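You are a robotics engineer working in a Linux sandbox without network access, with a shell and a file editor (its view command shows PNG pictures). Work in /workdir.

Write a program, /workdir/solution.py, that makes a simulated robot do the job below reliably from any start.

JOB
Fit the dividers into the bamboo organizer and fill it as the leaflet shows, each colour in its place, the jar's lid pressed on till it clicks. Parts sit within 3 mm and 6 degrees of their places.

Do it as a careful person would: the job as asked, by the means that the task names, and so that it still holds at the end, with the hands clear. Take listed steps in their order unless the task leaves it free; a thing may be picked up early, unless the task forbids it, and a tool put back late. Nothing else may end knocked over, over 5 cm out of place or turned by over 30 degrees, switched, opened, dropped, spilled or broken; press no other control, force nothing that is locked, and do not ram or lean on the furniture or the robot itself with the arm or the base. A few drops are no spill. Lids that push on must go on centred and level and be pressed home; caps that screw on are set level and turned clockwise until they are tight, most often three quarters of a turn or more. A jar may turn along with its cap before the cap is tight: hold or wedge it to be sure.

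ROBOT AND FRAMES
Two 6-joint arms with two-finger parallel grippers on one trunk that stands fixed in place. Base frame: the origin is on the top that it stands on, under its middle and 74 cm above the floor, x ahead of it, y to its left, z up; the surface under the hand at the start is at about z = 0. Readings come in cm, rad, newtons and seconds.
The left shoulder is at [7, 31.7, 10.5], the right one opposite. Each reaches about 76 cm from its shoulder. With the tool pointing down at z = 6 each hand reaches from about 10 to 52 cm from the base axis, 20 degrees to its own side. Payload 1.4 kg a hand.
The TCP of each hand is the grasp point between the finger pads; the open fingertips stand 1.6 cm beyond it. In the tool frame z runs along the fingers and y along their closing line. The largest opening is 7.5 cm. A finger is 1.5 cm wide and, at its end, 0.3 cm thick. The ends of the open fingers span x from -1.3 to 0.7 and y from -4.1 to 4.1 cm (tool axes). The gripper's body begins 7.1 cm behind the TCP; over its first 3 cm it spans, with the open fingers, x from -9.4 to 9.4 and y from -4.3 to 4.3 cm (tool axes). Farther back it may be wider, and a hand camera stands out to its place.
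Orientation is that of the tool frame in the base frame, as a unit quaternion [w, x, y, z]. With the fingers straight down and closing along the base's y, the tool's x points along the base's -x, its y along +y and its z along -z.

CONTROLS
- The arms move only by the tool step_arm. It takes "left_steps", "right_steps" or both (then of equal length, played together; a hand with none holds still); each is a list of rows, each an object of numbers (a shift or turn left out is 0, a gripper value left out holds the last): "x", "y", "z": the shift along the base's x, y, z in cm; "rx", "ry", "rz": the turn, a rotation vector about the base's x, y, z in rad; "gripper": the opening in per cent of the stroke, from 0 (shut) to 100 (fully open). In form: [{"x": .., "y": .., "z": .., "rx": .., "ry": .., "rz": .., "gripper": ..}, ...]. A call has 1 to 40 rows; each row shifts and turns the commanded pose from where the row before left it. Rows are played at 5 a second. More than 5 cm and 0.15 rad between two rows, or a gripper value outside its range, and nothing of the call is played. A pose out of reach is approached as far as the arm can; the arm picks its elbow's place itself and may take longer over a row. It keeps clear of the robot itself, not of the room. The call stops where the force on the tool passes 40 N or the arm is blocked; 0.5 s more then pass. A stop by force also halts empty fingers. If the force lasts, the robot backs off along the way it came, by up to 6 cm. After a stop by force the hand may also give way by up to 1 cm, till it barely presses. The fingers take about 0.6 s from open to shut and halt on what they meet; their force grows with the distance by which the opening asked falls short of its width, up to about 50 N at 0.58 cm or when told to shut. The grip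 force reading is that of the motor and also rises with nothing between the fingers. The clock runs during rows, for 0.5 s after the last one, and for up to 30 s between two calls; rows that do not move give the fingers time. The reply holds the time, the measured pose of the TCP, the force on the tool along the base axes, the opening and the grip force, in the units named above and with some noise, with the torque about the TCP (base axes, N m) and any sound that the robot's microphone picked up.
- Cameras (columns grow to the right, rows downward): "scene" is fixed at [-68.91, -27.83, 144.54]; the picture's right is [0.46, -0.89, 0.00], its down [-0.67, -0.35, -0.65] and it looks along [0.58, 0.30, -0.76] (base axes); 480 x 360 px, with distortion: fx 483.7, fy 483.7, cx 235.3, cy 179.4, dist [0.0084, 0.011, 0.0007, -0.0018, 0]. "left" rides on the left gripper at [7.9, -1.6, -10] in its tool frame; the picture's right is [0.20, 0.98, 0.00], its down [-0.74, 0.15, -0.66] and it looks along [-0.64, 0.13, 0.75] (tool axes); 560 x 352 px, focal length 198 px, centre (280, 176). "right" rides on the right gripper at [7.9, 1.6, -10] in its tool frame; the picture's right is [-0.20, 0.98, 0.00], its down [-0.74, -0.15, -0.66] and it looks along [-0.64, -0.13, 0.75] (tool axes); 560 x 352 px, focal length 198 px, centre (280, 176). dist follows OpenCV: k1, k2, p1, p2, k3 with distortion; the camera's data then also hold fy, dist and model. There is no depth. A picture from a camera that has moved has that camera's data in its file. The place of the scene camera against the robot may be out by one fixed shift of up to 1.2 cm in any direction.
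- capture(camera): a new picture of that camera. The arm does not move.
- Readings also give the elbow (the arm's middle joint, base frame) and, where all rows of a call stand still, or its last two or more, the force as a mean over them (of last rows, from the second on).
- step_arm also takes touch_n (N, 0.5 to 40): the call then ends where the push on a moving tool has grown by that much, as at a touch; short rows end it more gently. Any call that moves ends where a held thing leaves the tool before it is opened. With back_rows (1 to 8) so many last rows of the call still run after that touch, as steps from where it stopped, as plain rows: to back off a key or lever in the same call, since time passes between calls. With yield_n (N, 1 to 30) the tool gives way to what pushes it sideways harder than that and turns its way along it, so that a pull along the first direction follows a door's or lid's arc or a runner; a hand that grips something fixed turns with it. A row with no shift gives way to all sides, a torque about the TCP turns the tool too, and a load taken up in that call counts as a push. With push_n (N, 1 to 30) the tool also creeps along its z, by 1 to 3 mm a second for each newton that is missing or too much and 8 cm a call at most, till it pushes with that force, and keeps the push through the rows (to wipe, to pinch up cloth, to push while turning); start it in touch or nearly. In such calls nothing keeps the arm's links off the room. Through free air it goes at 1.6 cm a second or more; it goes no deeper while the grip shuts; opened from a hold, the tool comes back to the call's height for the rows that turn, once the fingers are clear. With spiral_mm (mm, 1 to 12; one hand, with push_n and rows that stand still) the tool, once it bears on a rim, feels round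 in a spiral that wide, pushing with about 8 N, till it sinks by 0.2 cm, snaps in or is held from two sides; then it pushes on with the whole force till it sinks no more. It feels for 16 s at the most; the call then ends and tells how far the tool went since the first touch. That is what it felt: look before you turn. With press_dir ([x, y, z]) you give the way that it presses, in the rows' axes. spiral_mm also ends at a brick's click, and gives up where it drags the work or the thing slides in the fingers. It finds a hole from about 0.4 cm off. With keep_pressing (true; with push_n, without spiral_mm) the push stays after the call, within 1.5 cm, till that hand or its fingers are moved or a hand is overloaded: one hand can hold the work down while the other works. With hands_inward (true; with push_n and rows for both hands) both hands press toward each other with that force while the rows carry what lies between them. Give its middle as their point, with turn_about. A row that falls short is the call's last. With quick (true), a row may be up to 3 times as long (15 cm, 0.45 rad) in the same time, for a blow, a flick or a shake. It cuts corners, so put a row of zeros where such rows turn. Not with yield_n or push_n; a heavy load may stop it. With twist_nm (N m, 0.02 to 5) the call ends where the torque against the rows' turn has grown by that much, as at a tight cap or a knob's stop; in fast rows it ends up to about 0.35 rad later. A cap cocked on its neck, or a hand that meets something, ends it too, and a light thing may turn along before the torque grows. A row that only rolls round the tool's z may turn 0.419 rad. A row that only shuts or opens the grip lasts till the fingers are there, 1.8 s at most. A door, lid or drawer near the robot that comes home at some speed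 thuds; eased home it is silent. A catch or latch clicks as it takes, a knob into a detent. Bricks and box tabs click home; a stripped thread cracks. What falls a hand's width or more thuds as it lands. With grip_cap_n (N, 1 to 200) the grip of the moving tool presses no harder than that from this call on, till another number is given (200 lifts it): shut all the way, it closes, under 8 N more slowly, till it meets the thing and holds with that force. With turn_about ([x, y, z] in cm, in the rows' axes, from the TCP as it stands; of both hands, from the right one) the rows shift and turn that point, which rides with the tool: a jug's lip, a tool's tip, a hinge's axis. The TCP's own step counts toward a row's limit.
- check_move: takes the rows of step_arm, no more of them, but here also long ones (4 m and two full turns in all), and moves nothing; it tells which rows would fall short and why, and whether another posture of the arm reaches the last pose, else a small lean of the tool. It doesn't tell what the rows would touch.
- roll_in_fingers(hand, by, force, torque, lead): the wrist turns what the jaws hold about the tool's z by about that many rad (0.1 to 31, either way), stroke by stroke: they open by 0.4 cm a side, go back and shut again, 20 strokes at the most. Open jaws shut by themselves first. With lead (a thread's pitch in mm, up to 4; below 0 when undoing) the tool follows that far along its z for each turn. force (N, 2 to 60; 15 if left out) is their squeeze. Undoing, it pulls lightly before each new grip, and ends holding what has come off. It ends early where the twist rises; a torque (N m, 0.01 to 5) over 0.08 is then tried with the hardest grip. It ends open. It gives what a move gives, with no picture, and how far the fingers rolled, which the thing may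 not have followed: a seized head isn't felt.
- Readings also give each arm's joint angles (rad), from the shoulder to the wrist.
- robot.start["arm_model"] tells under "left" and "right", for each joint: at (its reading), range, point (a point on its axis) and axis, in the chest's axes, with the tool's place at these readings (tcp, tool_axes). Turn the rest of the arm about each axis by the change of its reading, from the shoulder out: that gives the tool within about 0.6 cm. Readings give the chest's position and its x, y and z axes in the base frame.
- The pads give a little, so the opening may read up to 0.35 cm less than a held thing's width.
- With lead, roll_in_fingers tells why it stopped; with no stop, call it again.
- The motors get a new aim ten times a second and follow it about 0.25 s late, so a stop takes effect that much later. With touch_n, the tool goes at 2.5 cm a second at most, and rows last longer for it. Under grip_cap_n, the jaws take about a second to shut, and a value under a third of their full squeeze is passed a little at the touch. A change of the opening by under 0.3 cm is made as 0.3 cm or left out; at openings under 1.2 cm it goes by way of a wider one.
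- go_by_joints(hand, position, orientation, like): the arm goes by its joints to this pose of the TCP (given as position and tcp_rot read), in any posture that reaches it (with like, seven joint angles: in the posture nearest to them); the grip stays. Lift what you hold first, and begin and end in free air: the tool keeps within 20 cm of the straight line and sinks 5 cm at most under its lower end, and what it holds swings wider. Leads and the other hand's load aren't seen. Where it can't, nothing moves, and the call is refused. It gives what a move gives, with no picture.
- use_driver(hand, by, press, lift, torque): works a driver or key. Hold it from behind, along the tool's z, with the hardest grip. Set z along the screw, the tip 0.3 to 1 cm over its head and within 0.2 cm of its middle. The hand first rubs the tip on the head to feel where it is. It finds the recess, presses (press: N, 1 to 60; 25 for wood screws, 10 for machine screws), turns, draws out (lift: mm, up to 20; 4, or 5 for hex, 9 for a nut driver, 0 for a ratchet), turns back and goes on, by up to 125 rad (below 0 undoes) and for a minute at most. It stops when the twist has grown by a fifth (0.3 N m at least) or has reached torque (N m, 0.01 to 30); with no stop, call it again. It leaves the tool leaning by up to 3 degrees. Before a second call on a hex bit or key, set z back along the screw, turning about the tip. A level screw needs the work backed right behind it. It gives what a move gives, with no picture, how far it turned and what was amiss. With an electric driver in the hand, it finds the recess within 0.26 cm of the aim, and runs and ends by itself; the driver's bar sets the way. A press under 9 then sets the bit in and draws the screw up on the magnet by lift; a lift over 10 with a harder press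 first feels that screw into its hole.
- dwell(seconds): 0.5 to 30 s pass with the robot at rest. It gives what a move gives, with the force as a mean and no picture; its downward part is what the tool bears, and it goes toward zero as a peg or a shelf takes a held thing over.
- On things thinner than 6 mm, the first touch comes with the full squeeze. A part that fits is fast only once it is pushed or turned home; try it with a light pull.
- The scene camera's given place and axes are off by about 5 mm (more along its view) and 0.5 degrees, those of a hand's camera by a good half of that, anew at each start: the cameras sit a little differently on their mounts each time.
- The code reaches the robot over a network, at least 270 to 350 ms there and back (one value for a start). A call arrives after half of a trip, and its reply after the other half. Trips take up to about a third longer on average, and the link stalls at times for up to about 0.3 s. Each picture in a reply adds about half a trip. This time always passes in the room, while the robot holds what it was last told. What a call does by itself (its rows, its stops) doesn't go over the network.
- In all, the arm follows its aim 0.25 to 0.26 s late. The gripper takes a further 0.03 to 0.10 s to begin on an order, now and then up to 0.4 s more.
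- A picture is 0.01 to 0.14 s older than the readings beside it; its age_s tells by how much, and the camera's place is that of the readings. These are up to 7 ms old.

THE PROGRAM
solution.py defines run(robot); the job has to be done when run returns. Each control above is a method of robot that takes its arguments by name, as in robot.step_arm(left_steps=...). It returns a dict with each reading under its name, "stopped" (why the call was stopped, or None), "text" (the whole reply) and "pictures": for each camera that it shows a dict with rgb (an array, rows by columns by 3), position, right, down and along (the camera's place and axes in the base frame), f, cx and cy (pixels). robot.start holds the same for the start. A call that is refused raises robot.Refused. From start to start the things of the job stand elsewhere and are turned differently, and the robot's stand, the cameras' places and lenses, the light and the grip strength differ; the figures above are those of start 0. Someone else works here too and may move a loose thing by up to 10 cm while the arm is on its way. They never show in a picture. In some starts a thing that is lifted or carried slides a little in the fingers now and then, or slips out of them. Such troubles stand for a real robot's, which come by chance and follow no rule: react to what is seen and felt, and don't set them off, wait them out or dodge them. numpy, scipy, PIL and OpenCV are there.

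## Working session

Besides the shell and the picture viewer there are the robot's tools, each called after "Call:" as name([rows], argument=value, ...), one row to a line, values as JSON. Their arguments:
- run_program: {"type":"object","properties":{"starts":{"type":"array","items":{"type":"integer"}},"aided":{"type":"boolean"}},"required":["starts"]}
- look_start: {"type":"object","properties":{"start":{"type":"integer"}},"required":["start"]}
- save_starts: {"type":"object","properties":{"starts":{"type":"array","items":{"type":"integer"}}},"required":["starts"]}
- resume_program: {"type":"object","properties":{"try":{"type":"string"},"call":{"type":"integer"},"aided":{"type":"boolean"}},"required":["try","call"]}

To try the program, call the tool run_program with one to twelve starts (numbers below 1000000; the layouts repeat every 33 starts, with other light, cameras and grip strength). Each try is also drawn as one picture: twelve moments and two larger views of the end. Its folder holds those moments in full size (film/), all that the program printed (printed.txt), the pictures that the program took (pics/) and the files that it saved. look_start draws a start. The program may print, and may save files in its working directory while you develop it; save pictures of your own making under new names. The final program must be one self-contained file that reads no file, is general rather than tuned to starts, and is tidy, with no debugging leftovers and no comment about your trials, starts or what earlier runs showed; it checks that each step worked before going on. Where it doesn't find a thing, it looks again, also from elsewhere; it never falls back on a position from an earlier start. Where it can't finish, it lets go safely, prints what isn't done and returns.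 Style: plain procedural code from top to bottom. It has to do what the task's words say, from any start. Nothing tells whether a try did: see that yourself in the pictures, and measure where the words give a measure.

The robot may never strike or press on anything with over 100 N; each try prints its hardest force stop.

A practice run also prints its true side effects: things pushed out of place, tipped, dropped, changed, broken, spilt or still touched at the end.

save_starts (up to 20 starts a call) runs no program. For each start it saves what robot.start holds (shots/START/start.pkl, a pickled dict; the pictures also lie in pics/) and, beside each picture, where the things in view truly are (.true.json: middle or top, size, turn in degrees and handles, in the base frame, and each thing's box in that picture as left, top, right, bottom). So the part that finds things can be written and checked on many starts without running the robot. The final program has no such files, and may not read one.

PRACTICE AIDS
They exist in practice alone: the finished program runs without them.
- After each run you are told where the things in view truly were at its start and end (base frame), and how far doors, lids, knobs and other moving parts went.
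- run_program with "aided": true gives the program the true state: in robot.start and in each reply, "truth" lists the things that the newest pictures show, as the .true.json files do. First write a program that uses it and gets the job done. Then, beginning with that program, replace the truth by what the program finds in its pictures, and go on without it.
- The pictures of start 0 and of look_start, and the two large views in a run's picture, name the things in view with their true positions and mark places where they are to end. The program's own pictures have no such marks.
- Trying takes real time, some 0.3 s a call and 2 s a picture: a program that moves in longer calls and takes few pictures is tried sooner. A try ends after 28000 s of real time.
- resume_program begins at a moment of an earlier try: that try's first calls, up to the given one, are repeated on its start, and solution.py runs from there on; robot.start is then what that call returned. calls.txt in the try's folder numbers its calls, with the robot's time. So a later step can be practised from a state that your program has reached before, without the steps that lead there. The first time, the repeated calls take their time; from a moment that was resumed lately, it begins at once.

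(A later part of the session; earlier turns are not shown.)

```bash
cd /workdir; cat src/d_vision.py src/e_seeing.py
```

```text
# ---------------------------------------------------------------- pictures


EDGE_WEIGHT = 0.2
GRIPPER_BODY = np.array([(x, y, z) for x, z in ((1.4, -6.2), (3, -10)) for y in (-5.2, 5.2)])


def project(view, points):
    """Pixels of points given in the camera's frame."""
    return view.focal * points[..., :2] / np.maximum(points[..., 2:], 0.5) + view.centre


def rays_through(view, pixels):
    rays = np.concatenate([(pixels - view.centre) / view.focal, np.ones_like(pixels[..., :1])], -1)
    return rays @ place_of('camera')[:3, :3].T


def sample(image, pixels):
    """The image at these pixels, interpolated. Outside of it the values are 0."""
    flat = pixels.reshape(-1, pixels.shape[-2], 2).astype(np.float32)
    return cv2.remap(image, flat, None, cv2.INTER_LINEAR).reshape(pixels.shape[:-1] + image.shape[2:])


def colour_features(rgb):
    """Redness, blueness and brightness against the colour of the table."""
    light = np.log((rgb + 6) / (S.table_colour + 6))
    red, green, blue = np.moveaxis(light, -1, 0)
    return np.stack([red - green, blue - green, light.max(-1)], -1).astype(np.float32)


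def colour_likelihoods(features):
    """For each colour, how well each pixel agrees with it."""
    likely = []
    for mean, spread in np.float32(list(COLOURS.values())):
        distance = np.square((features - mean) / spread) @ np.ones(3, np.float32)
        likely.append(1 / (spread.prod() * np.square(np.square(1 + distance / 6))))
    return np.array(likely)


def make_view(picture):
    rgb = picture['rgb'].astype(np.float32)
    features = colour_features(cv2.GaussianBlur(rgb, (0, 0), 0.6))
    view = SimpleNamespace(rgb=rgb, features=features, likely=colour_likelihoods(features), shares={},
                           focal=picture['f'],
                           centre=np.array([picture['cx'], picture['cy']]) - 0.5,
                           reading=camera_pose(picture) @ inverse(S.mount))
    tone = np.sqrt(cv2.GaussianBlur(rgb, (0, 0), 0.7) / S.table_colour.astype(np.float32))
    view.slopes = [cv2.Scharr(tone, -1, *order) / 32 for order in ((1, 0), (0, 1))]
    return view


def clear_of_hand(view, fingers):
    """The part of the picture that neither the gripper's body nor these fingers hide."""
    clear = np.zeros(view.rgb.shape[:2], np.float32)
    clear[2:-2, 2:-2] = 1
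    outlines = [carry(relative('hand', 'camera'), GRIPPER_BODY)]
    for finger in fingers:
        outlines += np.split(carry(relative(finger, 'camera'), SHAPES[finger].corners), 2)
    for outline in outlines:
        hull = cv2.convexHull(project(view, outline).round().astype(np.int32))
        cv2.fillConvexPoly(clear, hull, 0)
        cv2.polylines(clear, [hull], True, 0, 5)
    return clear


def cast(rays, names):
    """What the camera's rays meet first: its depth, its colour and its face's normal."""
    origin = place_of('camera')[:3, 3]
    depth = np.where(rays[:, 2] < -0.01, -origin[2] / np.minimum(rays[:, 2], -0.01), 1e4) + 0.01
    colour = np.zeros(len(rays), int)
    normal = np.tile([0.0, 0.0, 1.0], (len(rays), 1))
    for name in names:
        model, T = SHAPES[name], place_of(name)
        start, along = (origin - T[:3, 3]) @ T[:3, :3], rays @ T[:3, :3] + 1e-12
        ends = (model.middle + np.array([[-1], [1]]) * model.half - start)[:, None] / along
        near = np.flatnonzero(ends.min(0).max(-1) <= ends.max(0).min(-1))
        if not len(near):
            continue
        slope = np.einsum('nk,pfk->npf', along[near], model.planes[..., :3], optimize=True) + 1e-14
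        reach = -(model.planes[..., :3] @ start + model.planes[..., 3]) / slope
        entries = np.where(slope < 0, reach, -np.inf)
        entry = entries.max(-1)
        entry[(entry > np.where(slope > 0, reach, np.inf).min(-1)) | (entry < 0)] = np.inf
        part = entry.argmin(1)
        first = np.flatnonzero(entry.min(1) < depth[near])
        hit, part = near[first], part[first]
        depth[hit], colour[hit] = entry[first, part], model.colours[part]
        normal[hit] = model.planes[part, entries[first, part].argmax(-1), :3] @ T[:3, :3].T
    return depth, colour, normal


def visible_edges(view, names, spacing=3.0):
    """Points on the edges of these things that should show, in the first thing's frame.

    Each comes with its pixel, the picture's normal that points out of the thing, the
    colours on its two sides and the way its pixel moves with the first thing's twist.
    """
    to_camera = relative(names[0], 'camera')
    points, tangents = [], []
    for name in names:
        edges, eye = SHAPES[name].edges, relative('camera', name)[:3, 3]
        facing = (edges[:, 2:] * (eye - edges[:, :1])).sum(-1) > 0
        sharp = (edges[:, 2] * edges[:, 3]).sum(-1) < 0.85
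        edges = edges[(facing[:, 0] != facing[:, 1]) | (facing[:, 0] & sharp)]
        span, sight = edges[:, 1] - edges[:, 0], edges[:, :2].mean(1) - eye
        length = view.focal * norm(np.cross(span, unit(sight))) / np.maximum(norm(sight), 6)
        ends = np.cumsum(length / spacing)
        marks = np.arange(0.5, ends[-1]) if len(ends) else np.zeros(0)
        k = np.searchsorted(ends, marks)
        share = 1 - (ends[k] - marks) * spacing / length[k]
        T = relative(name, names[0])
        points.append(carry(T, edges[k, 0] + share[:, None] * span[k]))
        tangents.append(unit(span[k]) @ T[:3, :3].T)
    points, tangents = np.vstack(points), np.vstack(tangents)
    seen = carry(to_camera, points)
    pixels = project(view, seen)
    keep = (seen[:, 2] > 2) & (sample(view.clear, np.vstack([pixels, [0, 0]]))[:-1] > 0.99)
    points, tangents, seen, pixels = points[keep], tangents[keep], seen[keep], pixels[keep]

    along = unit(project(view, seen + 0.01 * tangents @ to_camera[:3, :3].T) - pixels)
    normals = along[:, ::-1] * [1, -1]
    sides = np.vstack([pixels - 0.02 * normals, pixels + 0.02 * normals])
    depth, colour, face = (np.array(np.split(found, 2))
                           for found in cast(rays_through(view, sides), {*S.known, *names}))
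    miss = np.abs(depth - seen[:, 2])
    flip = np.where(miss.max(0) < 0.08, colour[1] > colour[0], miss[1] < miss[0])
    normals[flip] *= -1
    colour[:, flip] = colour[::-1, flip]
    crease = ((face[0] * face[1]).sum(-1) < 0.85) | (miss.max(0) > 0.3)
    shows = (miss.min(0) < 0.08) & (depth.min(0) > seen[:, 2] - 0.08) & (
        (colour[0] != colour[1]) | crease & (colour[0] != COLOUR_NAMES.index('black')))

    slope = np.zeros((len(points), 2, 3))
    slope[:, 0, 0] = slope[:, 1, 1] = 1
    slope[:, :, 2] = -seen[:, :2] / seen[:, 2:]
    slope = view.focal / seen[:, 2, None, None] * slope @ to_camera[:3, :3]
    motion = np.concatenate([slope, np.cross(points[:, None], slope)], -1)
    return SimpleNamespace(points=points[shows], pixels=pixels[shows], normals=normals[shows],
                           inner=colour[0, shows], outer=colour[1, shows], motion=motion[shows])


def edges_after(view, names, twist):
    """The visible edges if these things were moved together by the first one's twist."""
    move = place_of(names[0]) @ from_twist(twist) @ inverse(place_of(names[0]))
    before = {name: S.frames[name].local for name in names if S.frames[name].parent not in names}
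    for name, local in before.items():
        S.frames[name].local = local @ inverse(place_of(name)) @ move @ place_of(name)
    edges = visible_edges(view, names)
    for name, local in before.items():
        S.frames[name].local = local
    return edges


def colour_share(view, inner, outer):
    """How likely each pixel is to show one colour rather than the other or the background."""
    if (inner, outer) not in view.shares:
        rivals = {outer, 2} if inner == 1 else {outer, 0, 1, 2} - {inner}
        total = view.likely[inner] + sum(view.likely[rival] for rival in rivals) + 0.3
        view.shares[inner, outer] = view.likely[inner] / total
    return view.shares[inner, outer]


def colour_step(view, edges, pixels, reach):
    """How clearly each edge's own colour ends at these pixels, from -1 to 1."""
    step = np.zeros(pixels.shape[:-1], np.float32)
    for inner, outer in set(zip(edges.inner, edges.outer)):
        own = (edges.inner == inner) & (edges.outer == outer)
        share, offset = colour_share(view, inner, outer), reach * edges.normals[own]
        step[:, own] = sample(share, pixels[:, own] - offset) - sample(share, pixels[:, own] + offset)
    return step


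def search_outline(view, edges, prior):
    """The twist, among those that the prior allows, that best fits the colours' outline."""
    outline = np.flatnonzero(edges.inner != edges.outer)
    outline = outline[::1 + len(outline) // 200]
    edges = SimpleNamespace(**{key: value[outline] for key, value in vars(edges).items()})
    metric = np.einsum('nik,nil->kl', edges.motion, edges.motion) / len(outline)
    random = np.random.default_rng(0)
    best = np.zeros((1, 6))
    for size in (40, 10, 6, 3):
        spread = np.linalg.cholesky(inverse(inverse(2 * prior) + metric / size ** 2))
        draws = np.vstack([best, np.resize(best, (600, 6)) + random.normal(size=(600, 6)) @ spread.T])
        pixels = edges.pixels + np.einsum('nik,mk->mni', edges.motion, draws, optimize=True)
        clear = sample(view.clear, pixels)
        step = sum(colour_step(view, edges, pixels, reach) for reach in (2, 4, 7)) / 3
        score = (step * clear + 0.15 * (1 - clear)).mean(1)
        best = draws[np.argsort(0.004 * (draws @ inverse(prior) * draws).sum(1) - score)[:6]]
    return best[0]


def edge_peaks(view, edges, reach):
    """The clearest steps in the picture along each edge's normal: where, and how clear."""
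    steps = np.arange(-reach - 0.5, reach + 0.6, 0.5)
    pixels = edges.pixels + steps[:, None, None] * edges.normals
    along = edges.normals[:, ::-1] * [1, -1]
    slope = sum(sample(view.slopes[k], pixels + side * along) * edges.normals[:, k, None]
                for k in (0, 1) for side in (-1, 0, 1)) / 3
    strength = norm(slope) * (sample(view.clear, pixels) > 0.99)
    fitting = np.where(edges.inner == edges.outer, 0.6,
                       0.3 + np.clip(colour_step(view, edges, pixels, 2), -0.25, 0.7))
    before, at, after = strength[:-2], strength[1:-1], strength[2:]
    clearness = fitting[1:-1] * at ** 2 / (at ** 2 + 0.025 ** 2) * ((at >= before) & (at > after))
    offsets = steps[1:-1, None] + 0.25 * (after - before) / np.maximum(2 * at - before - after, 1e-9)
    order = np.argsort(-clearness, 0)[:4]
    return np.take_along_axis(offsets, order, 0), np.take_along_axis(clearness, order, 0)


def pull_to_peaks(rows, offsets, clearness, prior, twists, scales):
    """Let each twist settle on the peaks. Gives the best one with its normal equations."""
    for scale in scales:
        left = offsets - (twists @ rows.T)[:, None]
        near = clearness * np.exp(-0.5 * np.minimum(np.square(left / scale), 50))
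        total = near.sum(1) + 0.08
        information = np.einsum('mn,nk,nl->mkl', EDGE_WEIGHT * near.sum(1) / total / scale ** 2,
                                rows, rows, optimize=True)
        pull = EDGE_WEIGHT * (near * offsets).sum(1) / total / scale ** 2 @ rows
        score = EDGE_WEIGHT * np.log(total).sum(1) - 0.5 * (twists @ inverse(prior) * twists).sum(1)
        twists = np.linalg.solve(information + inverse(prior), pull[..., None])[..., 0]
    k = score.argmax()
    return twists[k], information[k], pull[k], near[k].max(0)


def fit(view, names):
    """Fit these things, as one rigid body, to the picture. The estimates stay as they are.

    Gives the twist of the first thing, its information matrix, the share of the outline
    that was found and the outline's length in pixels, or None if too little of it shows.
    """
    prior = uncertainty(names[0], 'camera') + 1e-10 * np.eye(6)
    twist, random = np.zeros(6), np.random.default_rng(0)
    edges = visible_edges(view, names)
    if len(edges.points) < 10:
        return None
    doubt = np.sqrt(np.einsum('nik,kl,nil->n', edges.motion, prior, edges.motion).mean())
    if doubt > 4 and (edges.inner != edges.outer).sum() >= 8:
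        twist = search_outline(view, edges, prior)
    for reach, starts in [(12, 60)] * int(doubt > 2) + [(6, 30), (2.5, 1)]:
        if twist.any():
            edges = edges_after(view, names, twist)
        if len(edges.points) < 10:
            return None
        offsets, clearness = edge_peaks(view, edges, reach)
        rows = np.einsum('ni,nik->nk', edges.normals, edges.motion)
        spread = inverse(inverse(2 * prior) + rows.T @ rows / len(rows) / (reach / 5) ** 2)
        twists = twist + random.normal(size=(starts, 6)) @ np.linalg.cholesky(spread).T
        twists[0] = twist
        scales = np.geomspace(max(reach / 4, 1), 0.7, 7)
        twist, information, pull, found = pull_to_peaks(rows, offsets + rows @ twist, clearness,
                                                        prior, twists, scales)
    outline = edges.inner != edges.outer
    return SimpleNamespace(twist=np.linalg.solve(information + 1e-4 * inverse(prior), pull),
                           information=information, length=3 * outline.sum(),
                           share=(found[outline] > 0.1).sum() / max(outline.sum(), 1),
                           creases=(found[~outline] > 0.1).sum() / max((~outline).sum(), 1))


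# ---------------------------------------------------------------- finding and following things

LOOSE_THINGS = ['organizer', 'rack', 'stand', 'jar', 'lid', *POLISHES, *LIPSTICKS]
WOOD = {COLOUR_NAMES.index(colour) for colour in ('bamboo', 'pale', 'brown')}


def colour_of_table(pictures):
    """The commonest colour near the arm's base, where the pictures show mostly table."""
    pixels = np.vstack([picture['rgb'][:130:4, ::4].reshape(-1, 3) for picture in pictures]) + 6.0
    colour = np.median(pixels, 0)
    for tolerance in (0.3, 0.15, 0.08, 0.05):
        red, green, blue = np.log(pixels / colour).T
        alike = (np.maximum(abs(red - green), abs(blue - green)) < tolerance) & (abs(green) < 0.5)
        colour = np.median(pixels[alike], 0)
    return colour - 6


def recall(view):
    """Put the estimated hand where it was when the picture was taken."""
    note_reading(view.reading)
    view.clear = clear_of_hand(view, FINGERS)


def corners_of(names):
    """The corners of these things, in the first one's frame."""
    return np.vstack([carry(relative(name, names[0]), SHAPES[name].corners) for name in names])


def paint_outline(canvas, pixels, value):
    cv2.fillConvexPoly(canvas, cv2.convexHull(np.int32(pixels.clip(-3e3, 3e3) * 16)), value, shift=4)


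def unexplained(view, names):
    """The part of the picture that neither the hand nor these things cover."""
    free = np.uint8(view.clear)
    for name in names:
        paint_outline(free, project(view, carry(relative(name, 'camera'), SHAPES[name].corners)), 0)
    return cv2.erode(free, np.ones((3, 3)))


def blobs_of(view, names, explained):
    """The largest patches with the colours of these things that no other thing explains."""
    colours = {colour for name in names for colour in SHAPES[name].colours} - {COLOUR_NAMES.index('black')}
    colours |= WOOD if colours & WOOD else set()
    free = unexplained(view, [other for other in explained if colours & set(SHAPES[other].colours)
                              or other == 'leaflet' and colours & WOOD])
    mask = free * (view.likely[list(colours)].sum(0) > 0.5 * view.likely.sum(0) + 0.3)
    mask = cv2.morphologyEx(cv2.morphologyEx(mask, cv2.MORPH_OPEN, np.ones((3, 3))),
                            cv2.MORPH_CLOSE, np.ones((3, 3)))
    _, labels, stats, _ = cv2.connectedComponentsWithStats(mask)
    largest = [k + 1 for k in np.argsort(-stats[1:, cv2.CC_STAT_AREA])[:4]
               if stats[k + 1, cv2.CC_STAT_AREA] > 50]
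    return [cv2.findNonZero(np.uint8(labels == k))[:, 0].astype(float) for k in largest], free


def best_draw(score, seeds, spread, stages):
    """Search at random for the values with the highest score, in ever narrower stages."""
    random = np.random.default_rng(0)
    for width, count in stages:
        steps = random.normal(size=(count, len(spread))) * spread * width
        draws = np.vstack([seeds, np.resize(seeds, steps.shape) + steps])
        scores = score(draws)
        seeds = draws[np.argsort(-scores)[:count // 25]]
    return seeds[0], scores.max()


def match_blob(view, blob, free, corners, rest):
    """The pose on the table whose outline best covers the blob, and how well it does."""
    scale = min(1.0, 50 / np.ptp(blob, axis=0).max())
    free = cv2.resize(free, None, fx=scale, fy=scale, interpolation=cv2.INTER_NEAREST)
    patch = np.zeros_like(free)
    paint_outline(patch, blob * scale, 1)
    patch &= free
    corners = carry(rest, corners)
    corners = corners[ConvexHull(corners).vertices]
    eye, ray = place_of('camera')[:3, 3], rays_through(view, blob.mean(0))
    middle = eye + ray * (corners[:, 2].mean() - eye[2]) / min(ray[2], -0.05)
    size = norm(corners[:, :2]).max()
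    doubt = np.sqrt(uncertainty('camera')[3:, 3:].trace()) * norm(middle - eye) / 2

    def overlap(pixels):
        canvas = np.zeros_like(free)
        paint_outline(canvas, pixels * scale, 1)
        return cv2.countNonZero(canvas & patch) / cv2.countNonZero(canvas & free | patch)

    def score(draws):
        outlines = project(view, carry(inverse(place_of('camera')) @ pose(*draws.T), corners))
        return np.array([overlap(pixels) for pixels in outlines]) - 0.01 * np.square(draws[:, 2] / doubt)

    best, match = best_draw(score, [[*middle[:2], 0, 0]], [size + 1, size + 1, doubt, 3],
                            [(0.4, 400), (0.2, 200), (0.08, 150), (0.03, 80)])
    return pose(*best * [1, 1, 0, 1]) @ rest, match


def match_tops(view, name):
    """Poses on the table where the picture, redrawn from above, shows this white thing's top."""
    model, cell = SHAPES[name], 0.25
    top = 2 * model.half[2]
    grid = np.dstack(np.meshgrid(np.arange(-15, 70, cell), np.arange(-35, 65, cell), top))
    pixels = project(view, carry(inverse(place_of('camera')), grid))
    whiteness = view.features[..., 2] - 2 * abs(view.features[..., :2]).sum(-1)
    plan = sample(whiteness.clip(-0.8, 0.8) * view.clear, pixels)
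    plan += np.random.default_rng(0).normal(0, 0.05, plan.shape).astype(np.float32)
    size = int(model.half.max() / cell) + 5
    patch = np.dstack(np.meshgrid(*[np.arange(-size, size + 1) * cell] * 2, top - 0.05))
    matches = []
    for yaw in np.arange(0, 180, 10 if name == 'stand' else 180) * DEG:
        points = carry(pose(yaw=-yaw), patch)
        heights = np.einsum('yxk,pfk->yxpf', points, model.planes[..., :3]) + model.planes[..., 3]
        gap = heights.max(-1).min(-1)
        counts = (abs(points[..., :2]) < model.half[:2]).all(-1) if name == 'stand' else gap < 0.9
        match = cv2.matchTemplate(plan, np.float32(gap < 0), cv2.TM_CCOEFF_NORMED, mask=np.uint8(counts))
        for _ in range(3):
            _, score, _, (column, row) = cv2.minMaxLoc(match)
            matches.append((pose(*grid[row + size, column + size, :2], 0, yaw), score))
            cv2.circle(match, (column, row), size, 0, -1)
    return [match for match in matches if match[1] > 0.62]


def find_leaflet(views):
    """Find the leaflet as the sheet that covers most of the cream paper in the pictures."""
    across, up = combinations(np.linspace(-20, 20, 16), np.linspace(0.04, 0.96, 11))
    points = np.c_[14 * up, across, 26.5 * up]
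    cameras, votes = [], []
    for view in views:
        recall(view)
        cameras.append(inverse(place_of('camera')))
        redness, _, brightness = cv2.split(view.features)
        paper = np.minimum((redness - 0.015) / 0.03, brightness / 0.15).clip(-0.7, 1)
        paper = cv2.morphologyEx(paper, cv2.MORPH_CLOSE, np.ones((9, 9)))
        votes.append(cv2.blur(paper * unexplained(view, S.known), (9, 9)))

    def score(draws):
        total = 0
        for view, camera, vote in zip(views, cameras, votes):
            poses = camera @ pose(*draws[:, :2].T, 0, draws[:, 2])
            seen = carry(poses, points)
            facing = (poses[:, :3, 3] * (poses[:, :3, :3] @ [0.88, 0, -0.47])).sum(-1).clip(0)
            total += facing * (sample(vote, project(view, seen)) / seen[..., 2].clip(22) ** 3).sum(1)
        return total

    best, match = best_draw(score, [[55, 10, 0]], [25, 25, 1.5],
                            [(1, 4000), (0.15, 2000), (0.06, 800), (0.02, 400)])
    if match > 0.02:
        set_frame('leaflet', None, pose(*best[:2], 0, best[2]), EXACT)
        S.known.append('leaflet')


def find(view, name):
    """Look for a thing, with what rides on it, anywhere on the table. Tells if it is found."""
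    names = riding_with(name) if name in S.known or name != 'rack' else ['rack', *DIVIDERS]
    others = [other for other in S.known if other not in names]
    missed = name in S.lost or name not in S.known
    if name in ('stand', 'lid'):
        matches = match_tops(view, name) if missed else []
    else:
        blobs, free = blobs_of(view, names, others if missed else S.known)
        corners = corners_of(names)[48 if name in LIPSTICKS else 0:]
        matches = [match_blob(view, blob, free, corners, np.eye(4)) for blob in blobs]
        matches = [match for match in matches if match[1] > 0.65]
    core = SHAPES[name].middle + SHAPES[name].half * np.vstack([np.eye(3), -np.eye(3)]) * 0.6
    matches = [(place, score) for place, score in matches if norm(place[:2, 3] - ARM_BASE) < 90 and
               clearance(place[None], np.c_[core, np.zeros(6)], others + ROBOT_PARTS, 0)[0] > 0]
    frame = S.frames[name]
    before = frame.parent, frame.local, S.covariance.copy()
    places = [place for place, _ in sorted(matches, key=lambda match: -match[1])[:3]]
    if name == 'rack':
        places += [place @ pose(yaw=np.pi) for place in places]
    fits = []
    for place in places:
        set_frame(name, None, place, EXACT)
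        loosen_on_table(name, 0.8, 0.1)
        result = fit(view, names)
        TRACE(name, 0, result, place)
        if agrees(result, 0.75) and (name not in ('stand', 'rack') or result.creases > 0.6):
            fits.append((result, place))
    if not fits:
        frame.parent, frame.local, S.covariance = before
        return False
    result, place = max(fits, key=lambda pair: pair[0].share + pair[0].creases)
    set_frame(name, None, place, EXACT)
    loosen_on_table(name, 20, 1)
    update(name, 'camera', 0.1 * result.information, result.twist)
    S.known += [other for other in names if other not in S.known]
    S.lost -= set(names)
    return True


def turn_organizer_right(views):
    """Tell the organizer's two ends apart by which way round its grooves fit the pictures."""
    frame, found = S.frames['organizer'], []
    for _ in range(2):
        found.append(0)
        for view in views:
            recall(view)
            result = fit(view, ['organizer'])
            found[-1] += result.creases * result.length if result else 0
        frame.local = frame.local @ pose(yaw=np.pi)
    TRACE('flip', found, None, None)
    if found[1] > found[0]:
        set_frame('organizer', None, frame.local @ pose(yaw=np.pi), [0.2, 0.2, 0.005, 5e-4, 5e-4, 0.01])


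def TRACE(*a):
    pass


def agrees(result, share=0.6):
    return result is not None and result.length >= 40 and result.share > share


def follow(view, name):
    """Update a thing from the picture. If its place is seen to be empty, it counts as lost."""
    names, before = riding_with(name), S.covariance.copy()
    result = fit(view, names)
    if result is None or result.length < 40:
        return
    if not agrees(result, 0.75):
        if S.frames[name].parent == 'hand':
            loosen(name, [0.6, 0.05, 0.6, 0.01, 0.15, 0.01], relative('hand', name))
        else:
            loosen_on_table(name, 0.7, 0.08)
        wider = fit(view, names)
        if agrees(wider, max(result.share + 0.12, 0.65)):
            result = wider
        else:
            S.covariance = before
    if agrees(result):
        update(name, 'camera', result.information, result.twist)
        view.seen.add(name)
        S.lost -= set(names)
    elif result.share < 0.4 and result.length > 70:
        S.lost.add(name)


def observe(view, closely=(), sought=LOOSE_THINGS):
    """Take in a picture: the camera's pose, the things that show, and those that moved."""
    recall(view)
    view.seen = set()
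    resting = [name for name in S.known if name not in {*S.lost, *riding_with('hand'), 'leaflet'}]
    for slack in (0, 5) if resting else ():
        loosen('hand', slack * HAND_SPREAD)
        result = fit(view, resting)
        if agrees(result, 0.7):
            update(resting[0], 'camera', 0.1 * result.information, result.twist)
        if result is None or result.length < 150 or result.share > 0.7:
            break
    for name in S.known:
        if S.frames[name].parent in (None, 'hand') and name != 'leaflet' or name in closely:
            follow(view, name)
    for name in sought:
        if name not in view.seen and S.frames[name].parent is None and find(view, name):
            follow(view, name)


def fit_fingers(view):
    """Learn from the outline of the empty fingers how the camera sits on the hand."""
    view.clear = clear_of_hand(view, [])
    result = fit(view, FINGERS)
    if agrees(result, 0.7):
        update(FINGERS[0], 'camera', 0.3 * result.information, result.twist)
    TRACE('fingers', 0, result, S.frames['camera'].local)
```

```bash
cd /workdir; cat src/f_ways.py src/g_moves.py src/h_grips.py
```

```text
# ---------------------------------------------------------------- clearance and free ways

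FAR = 2.0
HAND_BALLS = np.array([(x, y, z, 2.4) for x in (-7, -1.6) for y in (-2.6, 2.6) for z in (-9.3, -13)] +
                      [(-4.3, 0, -10, 3), (4, -1, -11, 2), (8.7, -1.7, -11, 2.1),
                       (-4.4, 0, -17, 5), (-4.4, 0, -23, 5)])


def skin_of(name, frame):
    """Points on a thing and on what rides with it, as balls without radius in this frame."""
    points = np.vstack([carry(relative(part, frame), SHAPES[part].skin) for part in riding_with(name)])
    return np.c_[points, np.zeros(len(points))]


def hand_balls(opening):
    """Balls that cover the hand at this opening, in the tool's frame."""
    points = np.vstack([np.vstack([SHAPES[finger].corners, SHAPES[finger].skin]) + [0, side * opening / 2, 0]
                        for finger, side in zip(FINGERS, (-1, 1))])
    return np.vstack([HAND_BALLS, np.c_[points, np.zeros(len(points))]])


def obstacles(leaving_out=None):
    left_out = riding_with(leaving_out) if leaving_out else []
    return [name for name in S.known + ROBOT_PARTS if name not in left_out]


def clearance(tools, balls, names, caution=1.5):
    """The least gap between balls that ride with each pose and the table or these things."""
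    points = carry(tools, balls[:, :3])
    radii = np.broadcast_to(balls[:, 3], points.shape[:-1])
    gaps = np.minimum(points[..., 2] - radii, FAR)
    low, high = (points - radii[..., None]).min(1), (points + radii[..., None]).max(1)
    for name in names:
        model, T = SHAPES[name], place_of(name)
        margin = caution if name == 'leaflet' else 0
        middle, half = carry(T, model.middle)[0], abs(T[:3, :3]) @ model.half + FAR + margin
        close = np.flatnonzero(((low < middle + half) & (high > middle - half)).all(-1))
        local = (points[close] - T[:3, 3]) @ T[:3, :3]
        outside = norm(np.maximum(abs(local - model.middle) - model.half, 0))
        rows, columns = np.nonzero(outside - radii[close] < FAR + margin)
        heights = local[rows, columns] @ model.planes[..., :3].transpose(0, 2, 1) + model.planes[:, None, :, 3]
        gap = np.maximum(heights.max(-1).min(0), np.where(outside > 0, outside, -np.inf)[rows, columns])
        at = close[rows], columns
        gaps[at] = np.minimum(gaps[at], gap - radii[at] - margin)
    return gaps.min(1)


def joints_reaching(tools):
    """Joint readings that bring the true tool to these poses, and their room to the limits."""
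    joints = joints_for(inverse(place_of('base')) @ tools @ inverse(S.frames['hand'].local))
    return joints - S.joint_error, np.minimum(room_of(joints), room_of(joints - S.joint_error))


def true_tools(joints):
    return place_of('base') @ links_of(joints + S.joint_error)[-1] @ S.frames['hand'].local


def strain(tools):
    """A cost for poses near the limits of the arm. It is infinite beyond them."""
    room = joints_reaching(tools)[1]
    return np.where(room > 0.05, 6 * np.exp(-room.clip(0) / 0.08), np.inf)


def crowding(tools, costs, balls, names):
    """The costs with a share added for small gaps. Each cost has its poses in the last axis."""
    costs, usable = costs.copy(), np.isfinite(costs)
    if usable.any():
        gaps = clearance(tools[usable].reshape(-1, 4, 4), balls, names).reshape(usable.sum(), -1).min(1)
        costs[usable] += np.where(gaps > 0.12, 6 * np.exp(-gaps.clip(0) / 0.3), np.inf)
    return costs


def shortest_way(states, weights, free):
    """The shortest free way over the states from the first to the second one, or None."""
    gaps = norm((states[:, None] - states) * weights)
    by_way_of = np.full(gaps.shape, np.inf)
    by_way_of[0, 0], ways = 0, {}
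    for _ in range(2500):
        a, b = np.unravel_index((by_way_of + 1.3 * gaps[1]).argmin(), gaps.shape)
        cost, by_way_of[a, b] = by_way_of[a, b], np.inf
        if not np.isfinite(cost):
            break
        if a == b or free(np.linspace(states[a], states[b], int(gaps[a, b] / 1.2) + 2)):
            ways[b] = ways.get(a, []) + [states[b]]
            if b == 1:
                return np.array(ways[b])
            by_way_of[b] = cost + gaps[b] + 2
            by_way_of[:, list(ways)] = np.inf
    return None


def way_to(goal):
    """Joint readings on a free way for the hand, and what it holds, to this pose."""
    target, room = joints_reaching(goal)
    if room < 0.01:
        raise Trouble('a pose is out of reach')
    ends = np.array([place_of('hand'), goal])
    balls, names = hand_balls(S.opening), obstacles(S.held)
    if S.held:
        balls = np.vstack([balls, skin_of(S.held, 'hand')])
    end_gaps = clearance(ends, balls, names)
    upright = relative(S.held, 'hand')[:3, 2] if S.held else np.zeros(3)
    lowest = min(0.85, (ends[:, 2, :3] @ upright).min() - 0.05)

    def clear(tools):
        needed = np.min([gap - 0.1 + 0.3 * apart(end, tools) for end, gap in zip(ends, end_gaps)], 0)
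        return (clearance(tools, balls, names) > np.minimum(needed, 1.5)) & (tools[:, 2, :3] @ upright > lowest)

    states = np.array([S.joints, target])
    if clear(true_tools(np.linspace(*states, int(apart(*ends) / 1.2) + 3))).all():
        return states
    random = np.random.default_rng(0)
    blend = random.uniform(-0.6, 1.6, (900, 1)).clip(0, 1)
    joints = S.joints + blend * (target - S.joints)
    up, out, aside, swing = random.uniform([0, -9, -0.12, -0.1], [11, 3, 0.12, 0.45], (900, 4)).T
    tools, radial = true_tools(joints), pose(yaw=-joints[:, 0])
    places = tools[:, :3, 3] + (radial @ pose(out, 30 * aside, up))[:, :3, 3]
    tools = radial @ pose(pitch=-swing) @ inverse(radial) @ tools
    tools[:, :3, 3] = places
    steps = np.array([1.5, 3, 5])[:, None]
    tools = np.vstack([*ends @ pose(z=-steps), *raised(ends, steps), tools])
    joints, room = joints_reaching(tools)
    joints, tools = joints[room > 0.08], tools[room > 0.08]
    states = np.vstack([states, joints[clear(tools)][:200]])
    way = shortest_way(states, [35, 30, 22, 20, 18, 12], lambda line: clear(true_tools(line)).all())
    if way is None:
        raise Trouble('there is no free way')
    return way


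# ---------------------------------------------------------------- moves

STROKE = 7.5


def play(aims, **options):
    """Lead the commanded pose through these readings."""
    rows = []
    for step in map(difference, [S.aim, *aims], aims):
        count = int(max(norm(step[:3]) / 4.5, norm(step[3:]) / 0.14)) + 1
        rows += [dict(zip(('x', 'y', 'z', 'rx', 'ry', 'rz'), (step / count).tolist()))] * count
    S.aim = aims[-1]
    for first in range(0, len(rows), 40):
        send(rows[first:first + 40], **options)


def send(rows, **options):
    note_reply(S.robot.step_arm(left_steps=rows, **options))
    S.heard += S.reply['text']
    if S.reply['stopped'] or 'out of reach' in S.reply['text']:
        S.aim = S.reading
        raise Trouble(f"the arm stopped: {S.reply['stopped'] or 'out of reach'}")


def eased(count):
    """Shares of a way that starts and ends gently."""
    return (1 - np.cos(np.linspace(0, np.pi, int(count) + 2)[1:])) / 2


def reading_for(tool):
    joints, room = joints_reaching(tool)
    if np.min(room) < -0.01:
        raise Trouble('a pose is out of reach')
    return links_of(joints)[-1]


def slide(goal, pace=1.0):
    """Move the tool straight to a pose, by about the pace in cm a row."""
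    aim = reading_for(goal)
    step = difference(S.aim, aim)
    play([shifted(S.aim, share * step) for share in eased(apart(S.aim, aim) / pace)])


def travel(goal):
    """Move the tool to a pose, on a way that keeps clear of everything."""
    way = way_to(goal)
    way[0] = joints_for(S.aim)
    aims = []
    for a, b in zip(way, way[1:]):
        count = max(abs(b - a) @ [45, 35, 25, 20, 18, 8] / 3.5, abs(b - a).max() / 0.07)
        aims += [links_of(a + share * (b - a))[-1] for share in eased(count + 1)]
    play(aims)
    if norm(difference(S.reading, S.aim)[:3]) > 0.7 and norm(S.reply['left_contact_force']) > 12:
        raise Trouble('the hand is blocked')
    S.aim = shifted(S.aim, 0.3 * difference(S.aim, S.reading))


def nudge(step):
    """Move the commanded pose on by a small shift and turn."""
    play([shifted(S.aim, share * step) for share in eased(norm(step * [1, 1, 1, 12, 12, 12]) / 0.8)])


def settle(goal, tolerance):
    """Correct the tool's pose by the readings until it is within the tolerance."""
    for _ in range(4):
        step = difference(S.reading, reading_for(goal))
        if norm(step * [1, 1, 0.6, 4, 4, 6]) < tolerance:
            return
        nudge(step)


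def set_opening(opening):
    send([{'gripper': float(np.clip(100 * opening / STROKE, 0, 100))}], grip_cap_n=200)


def take_picture():
    return S.robot.capture(camera='left')['pictures']['left']


def look(*closely):
    """Take a picture and learn from it. Gives the names of the things that were confirmed."""
    if S.held:
        loosen(S.held, [0.03, 0.005, 0.03, 0.001, 0.01, 0.001], relative('hand', S.held))
    view = make_view(take_picture())
    observe(view, closely)
    return view.seen


def around(radius, azimuth, height, tilt):
    """A tool pose given around the arm's base."""
    x, y = ARM_BASE + radius * np.array([np.cos(azimuth), np.sin(azimuth)])
    return tool_pose(x, y, height, azimuth, tilt)


# ---------------------------------------------------------------- grips

BACK, FAR_BACK = pose(z=-3.6), pose(z=-7.0)
TILTS = np.array([-12, 0, 8, 16, 24, 32, 40]) * DEG


def grip_at(x, y, z, heading, tilt, roll=0.0):
    """The tool's pose with the middle of its pads at this point."""
    return tool_pose(x, y, z, heading, tilt) @ pose(roll=roll) @ pose(0.1, 0, -0.7)


def part(name, home, place, entry, width, depth):
    """Where a part belongs, how high it has to be to go in, and how it can be gripped.

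    The grips are given in its frame. Those in one row differ by turns that leave it the same.
    """
    half = SHAPES[name].half
    if name in DIVIDERS:
        spots, turns = np.arange(1.3 - half[0], half[0] - 1, 0.6), [0]
    elif name == 'stand':
        spots, turns = np.array([-1.7, 0, 1.7]), [0, np.pi]
    else:
        spots, turns = [0], np.arange(24) * 15 * DEG
    x, heading, tilt = combinations(spots, [0, np.pi] if name in DIVIDERS else [0], TILTS)
    turns = pose(yaw=turns)
    grips = grip_at(x, 0, 2 * half[2] - depth + 0.72 * np.cos(tilt) + 0.6 * abs(np.sin(tilt)), heading, tilt)
    return SimpleNamespace(home=home, place=place, entry=entry, width=width, depth=depth, turns=turns,
                           grips=turns @ grips[:, None],
                           costs=0.25 * abs(x) + np.square((tilt - 12 * DEG) / (20 * DEG)))


PARTS = {name: part(name, *data) for name, data in {
    'first long divider': ('organizer', pose(0, -3.0, FLOOR), 4.0, 0.4, 1.7),
    'second long divider': ('organizer', pose(0, 1.4, FLOOR), 4.0, 0.4, 1.7),
    'first cross divider': ('organizer', pose(-5.8, 0, FLOOR, np.pi / 2), 4.0, 0.4, 1.7),
    'second cross divider': ('organizer', pose(-1.4, 0, FLOOR, np.pi / 2), 4.0, 0.4, 1.7),
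    'short divider': ('organizer', pose(4.4, 2.4, FLOOR, np.pi / 2), 4.0, 0.4, 1.7),
    'red polish': ('organizer', pose(-8.0, -5.2, FLOOR), 4.0, 1.58, 2.8),
    'teal polish': ('organizer', pose(-3.6, -5.2, FLOOR), 4.0, 1.58, 2.8),
    'yellow polish': ('organizer', pose(-8.0, -0.8, FLOOR), 4.0, 1.58, 2.8),
    'blue polish': ('organizer', pose(-3.6, -0.8, FLOOR), 4.0, 1.58, 2.8),
    'stand': ('organizer', pose(4.4, -5.2, FLOOR), 4.0, 3.6, 1.15),
    'pink lipstick': ('stand', pose(-HOLE_PITCH, 0, HOLE_FLOOR), 2.65, 1.98, 2.6),
    'orange lipstick': ('stand', pose(0, 0, HOLE_FLOOR), 2.65, 1.98, 2.6),
    'purple lipstick': ('stand', pose(HOLE_PITCH, 0, HOLE_FLOOR), 2.65, 1.98, 2.6),
    'jar': ('organizer', pose(7.3, 4.4, FLOOR), 4.0, 5.0, 2.4),
    'lid': ('jar', pose(0, 0, 6.3), 0.7, 5.2, 1.05),
}.items()}


def seat_of(name):
    return place_of(PARTS[name].home) @ PARTS[name].place


def wide_for(width):
    return min(width + 1.8, STROKE)


def loose_for(width):
    return max(width + 0.8, 1.3)


def effort(tools, rise):
    """The strain of reaching these poses and of those that much higher."""
    return np.maximum(strain(tools), strain(raised(tools, rise)))


def ways_to_and_from(tools, rise):
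    """The poses on the way to these tool poses from behind, and on the way up from them."""
    return np.stack([tools @ BACK, tools @ pose(z=-1.5), tools, raised(tools, rise / 2), raised(tools, rise)], -3)


def cost_of_grips(tools, rise, opening, names):
    costs = np.maximum(effort(tools, rise), strain(tools @ BACK))
    return crowding(ways_to_and_from(tools, rise), costs, hand_balls(opening), names)


def choose_grip(name):
    """The grip that suits both where the part is and where it belongs."""
    item = PARTS[name]
    to_take = cost_of_grips(place_of(name) @ item.grips, lift_for(name), wide_for(item.width), obstacles())
    to_put = cost_of_grips(seat_of(name) @ item.grips, item.entry + 1.2, loose_for(item.width), obstacles(name))
    costs = to_take + (to_put.min(1) + item.costs)[:, None]
    if not np.isfinite(costs.min()):
        raise Trouble(f'there is no grip for the {name}')
    TRACE('grip', name, costs.min(), item.grips.reshape(-1, 4, 4)[costs.argmin()])
    return item.grips.reshape(-1, 4, 4)[costs.argmin()]


def lift_for(name):
    """How far a part is lifted straight up: out of the rack, a cell or a hole."""
    return PARTS[name].entry + 1 if S.frames[name].parent == PARTS[name].home else 2.2


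def close_on(name, grip, width, depth, force, rise):
    """Go to a thing, guided by the camera, and close the fingers on it."""
    set_opening(wide_for(width))
    far = place_of(name) @ grip @ FAR_BACK
    if np.isfinite(strain(far)) and clearance(far[None], hand_balls(S.opening), obstacles())[0] > 1:
        travel(far)
        look(name)
        if name in S.lost:
            raise Trouble(f'the {name} is not where it was')
    expected = place_of(name)
    travel(expected @ grip @ BACK)
    for _ in range(2):
        if name not in look(name) or norm(difference(expected, place_of(name))[:3]) > 2:
            raise Trouble(f'the {name} is not where it was')
        settle(place_of(name) @ grip @ BACK, 0.15)
    ways = ways_to_and_from(place_of(name) @ grip, rise)
    if joints_reaching(ways)[1].min() < 0.01 or clearance(ways, hand_balls(S.opening), obstacles()).min() < 0:
        raise Trouble(f'the grip on the {name} does not suit any more')
    slide(place_of(name) @ grip, 0.7)
    look(name)
    settle(place_of(name) @ grip, 0.12)
    send([{'gripper': 0.0}] + [{}] * 4, grip_cap_n=force)
    TRACE('closed', name, S.opening, S.reply['left_gripper_force'])
    if not width - 0.9 < S.opening < width + 0.5 or S.opening < 0.08:
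        set_opening(wide_for(width))
        slide(place_of('hand') @ BACK)
        raise Trouble(f'the fingers missed the {name}')
    S.held = name


def pick_up(name):
    grip, lift = choose_grip(name), lift_for(name)
    close_on(name, grip, PARTS[name].width, PARTS[name].depth, 30, lift)
    # The pads centre and square the part. It keeps only its offset in their plane.
    offset = to_twist(relative(name, 'hand') @ grip) * [1, 0, 1, 0, 1, 0]
    set_frame(name, 'hand', from_twist(offset) @ inverse(grip), EXACT)
    loosen(name, [0.12, 0.01, 0.08, 0.004, 0.02, 0.003], relative('hand', name))
    slide(raised(place_of('hand'), lift), 0.5)
    look()


def let_go(width, depth):
    """Open the fingers a little and draw them back from what they held."""
    name, S.held = S.held, None
    attach(name, None)
    send([{'gripper': 100 * loose_for(width) / STROKE}] + [{}] * 2)
    slide(place_of('hand') @ BACK, 0.6)
```

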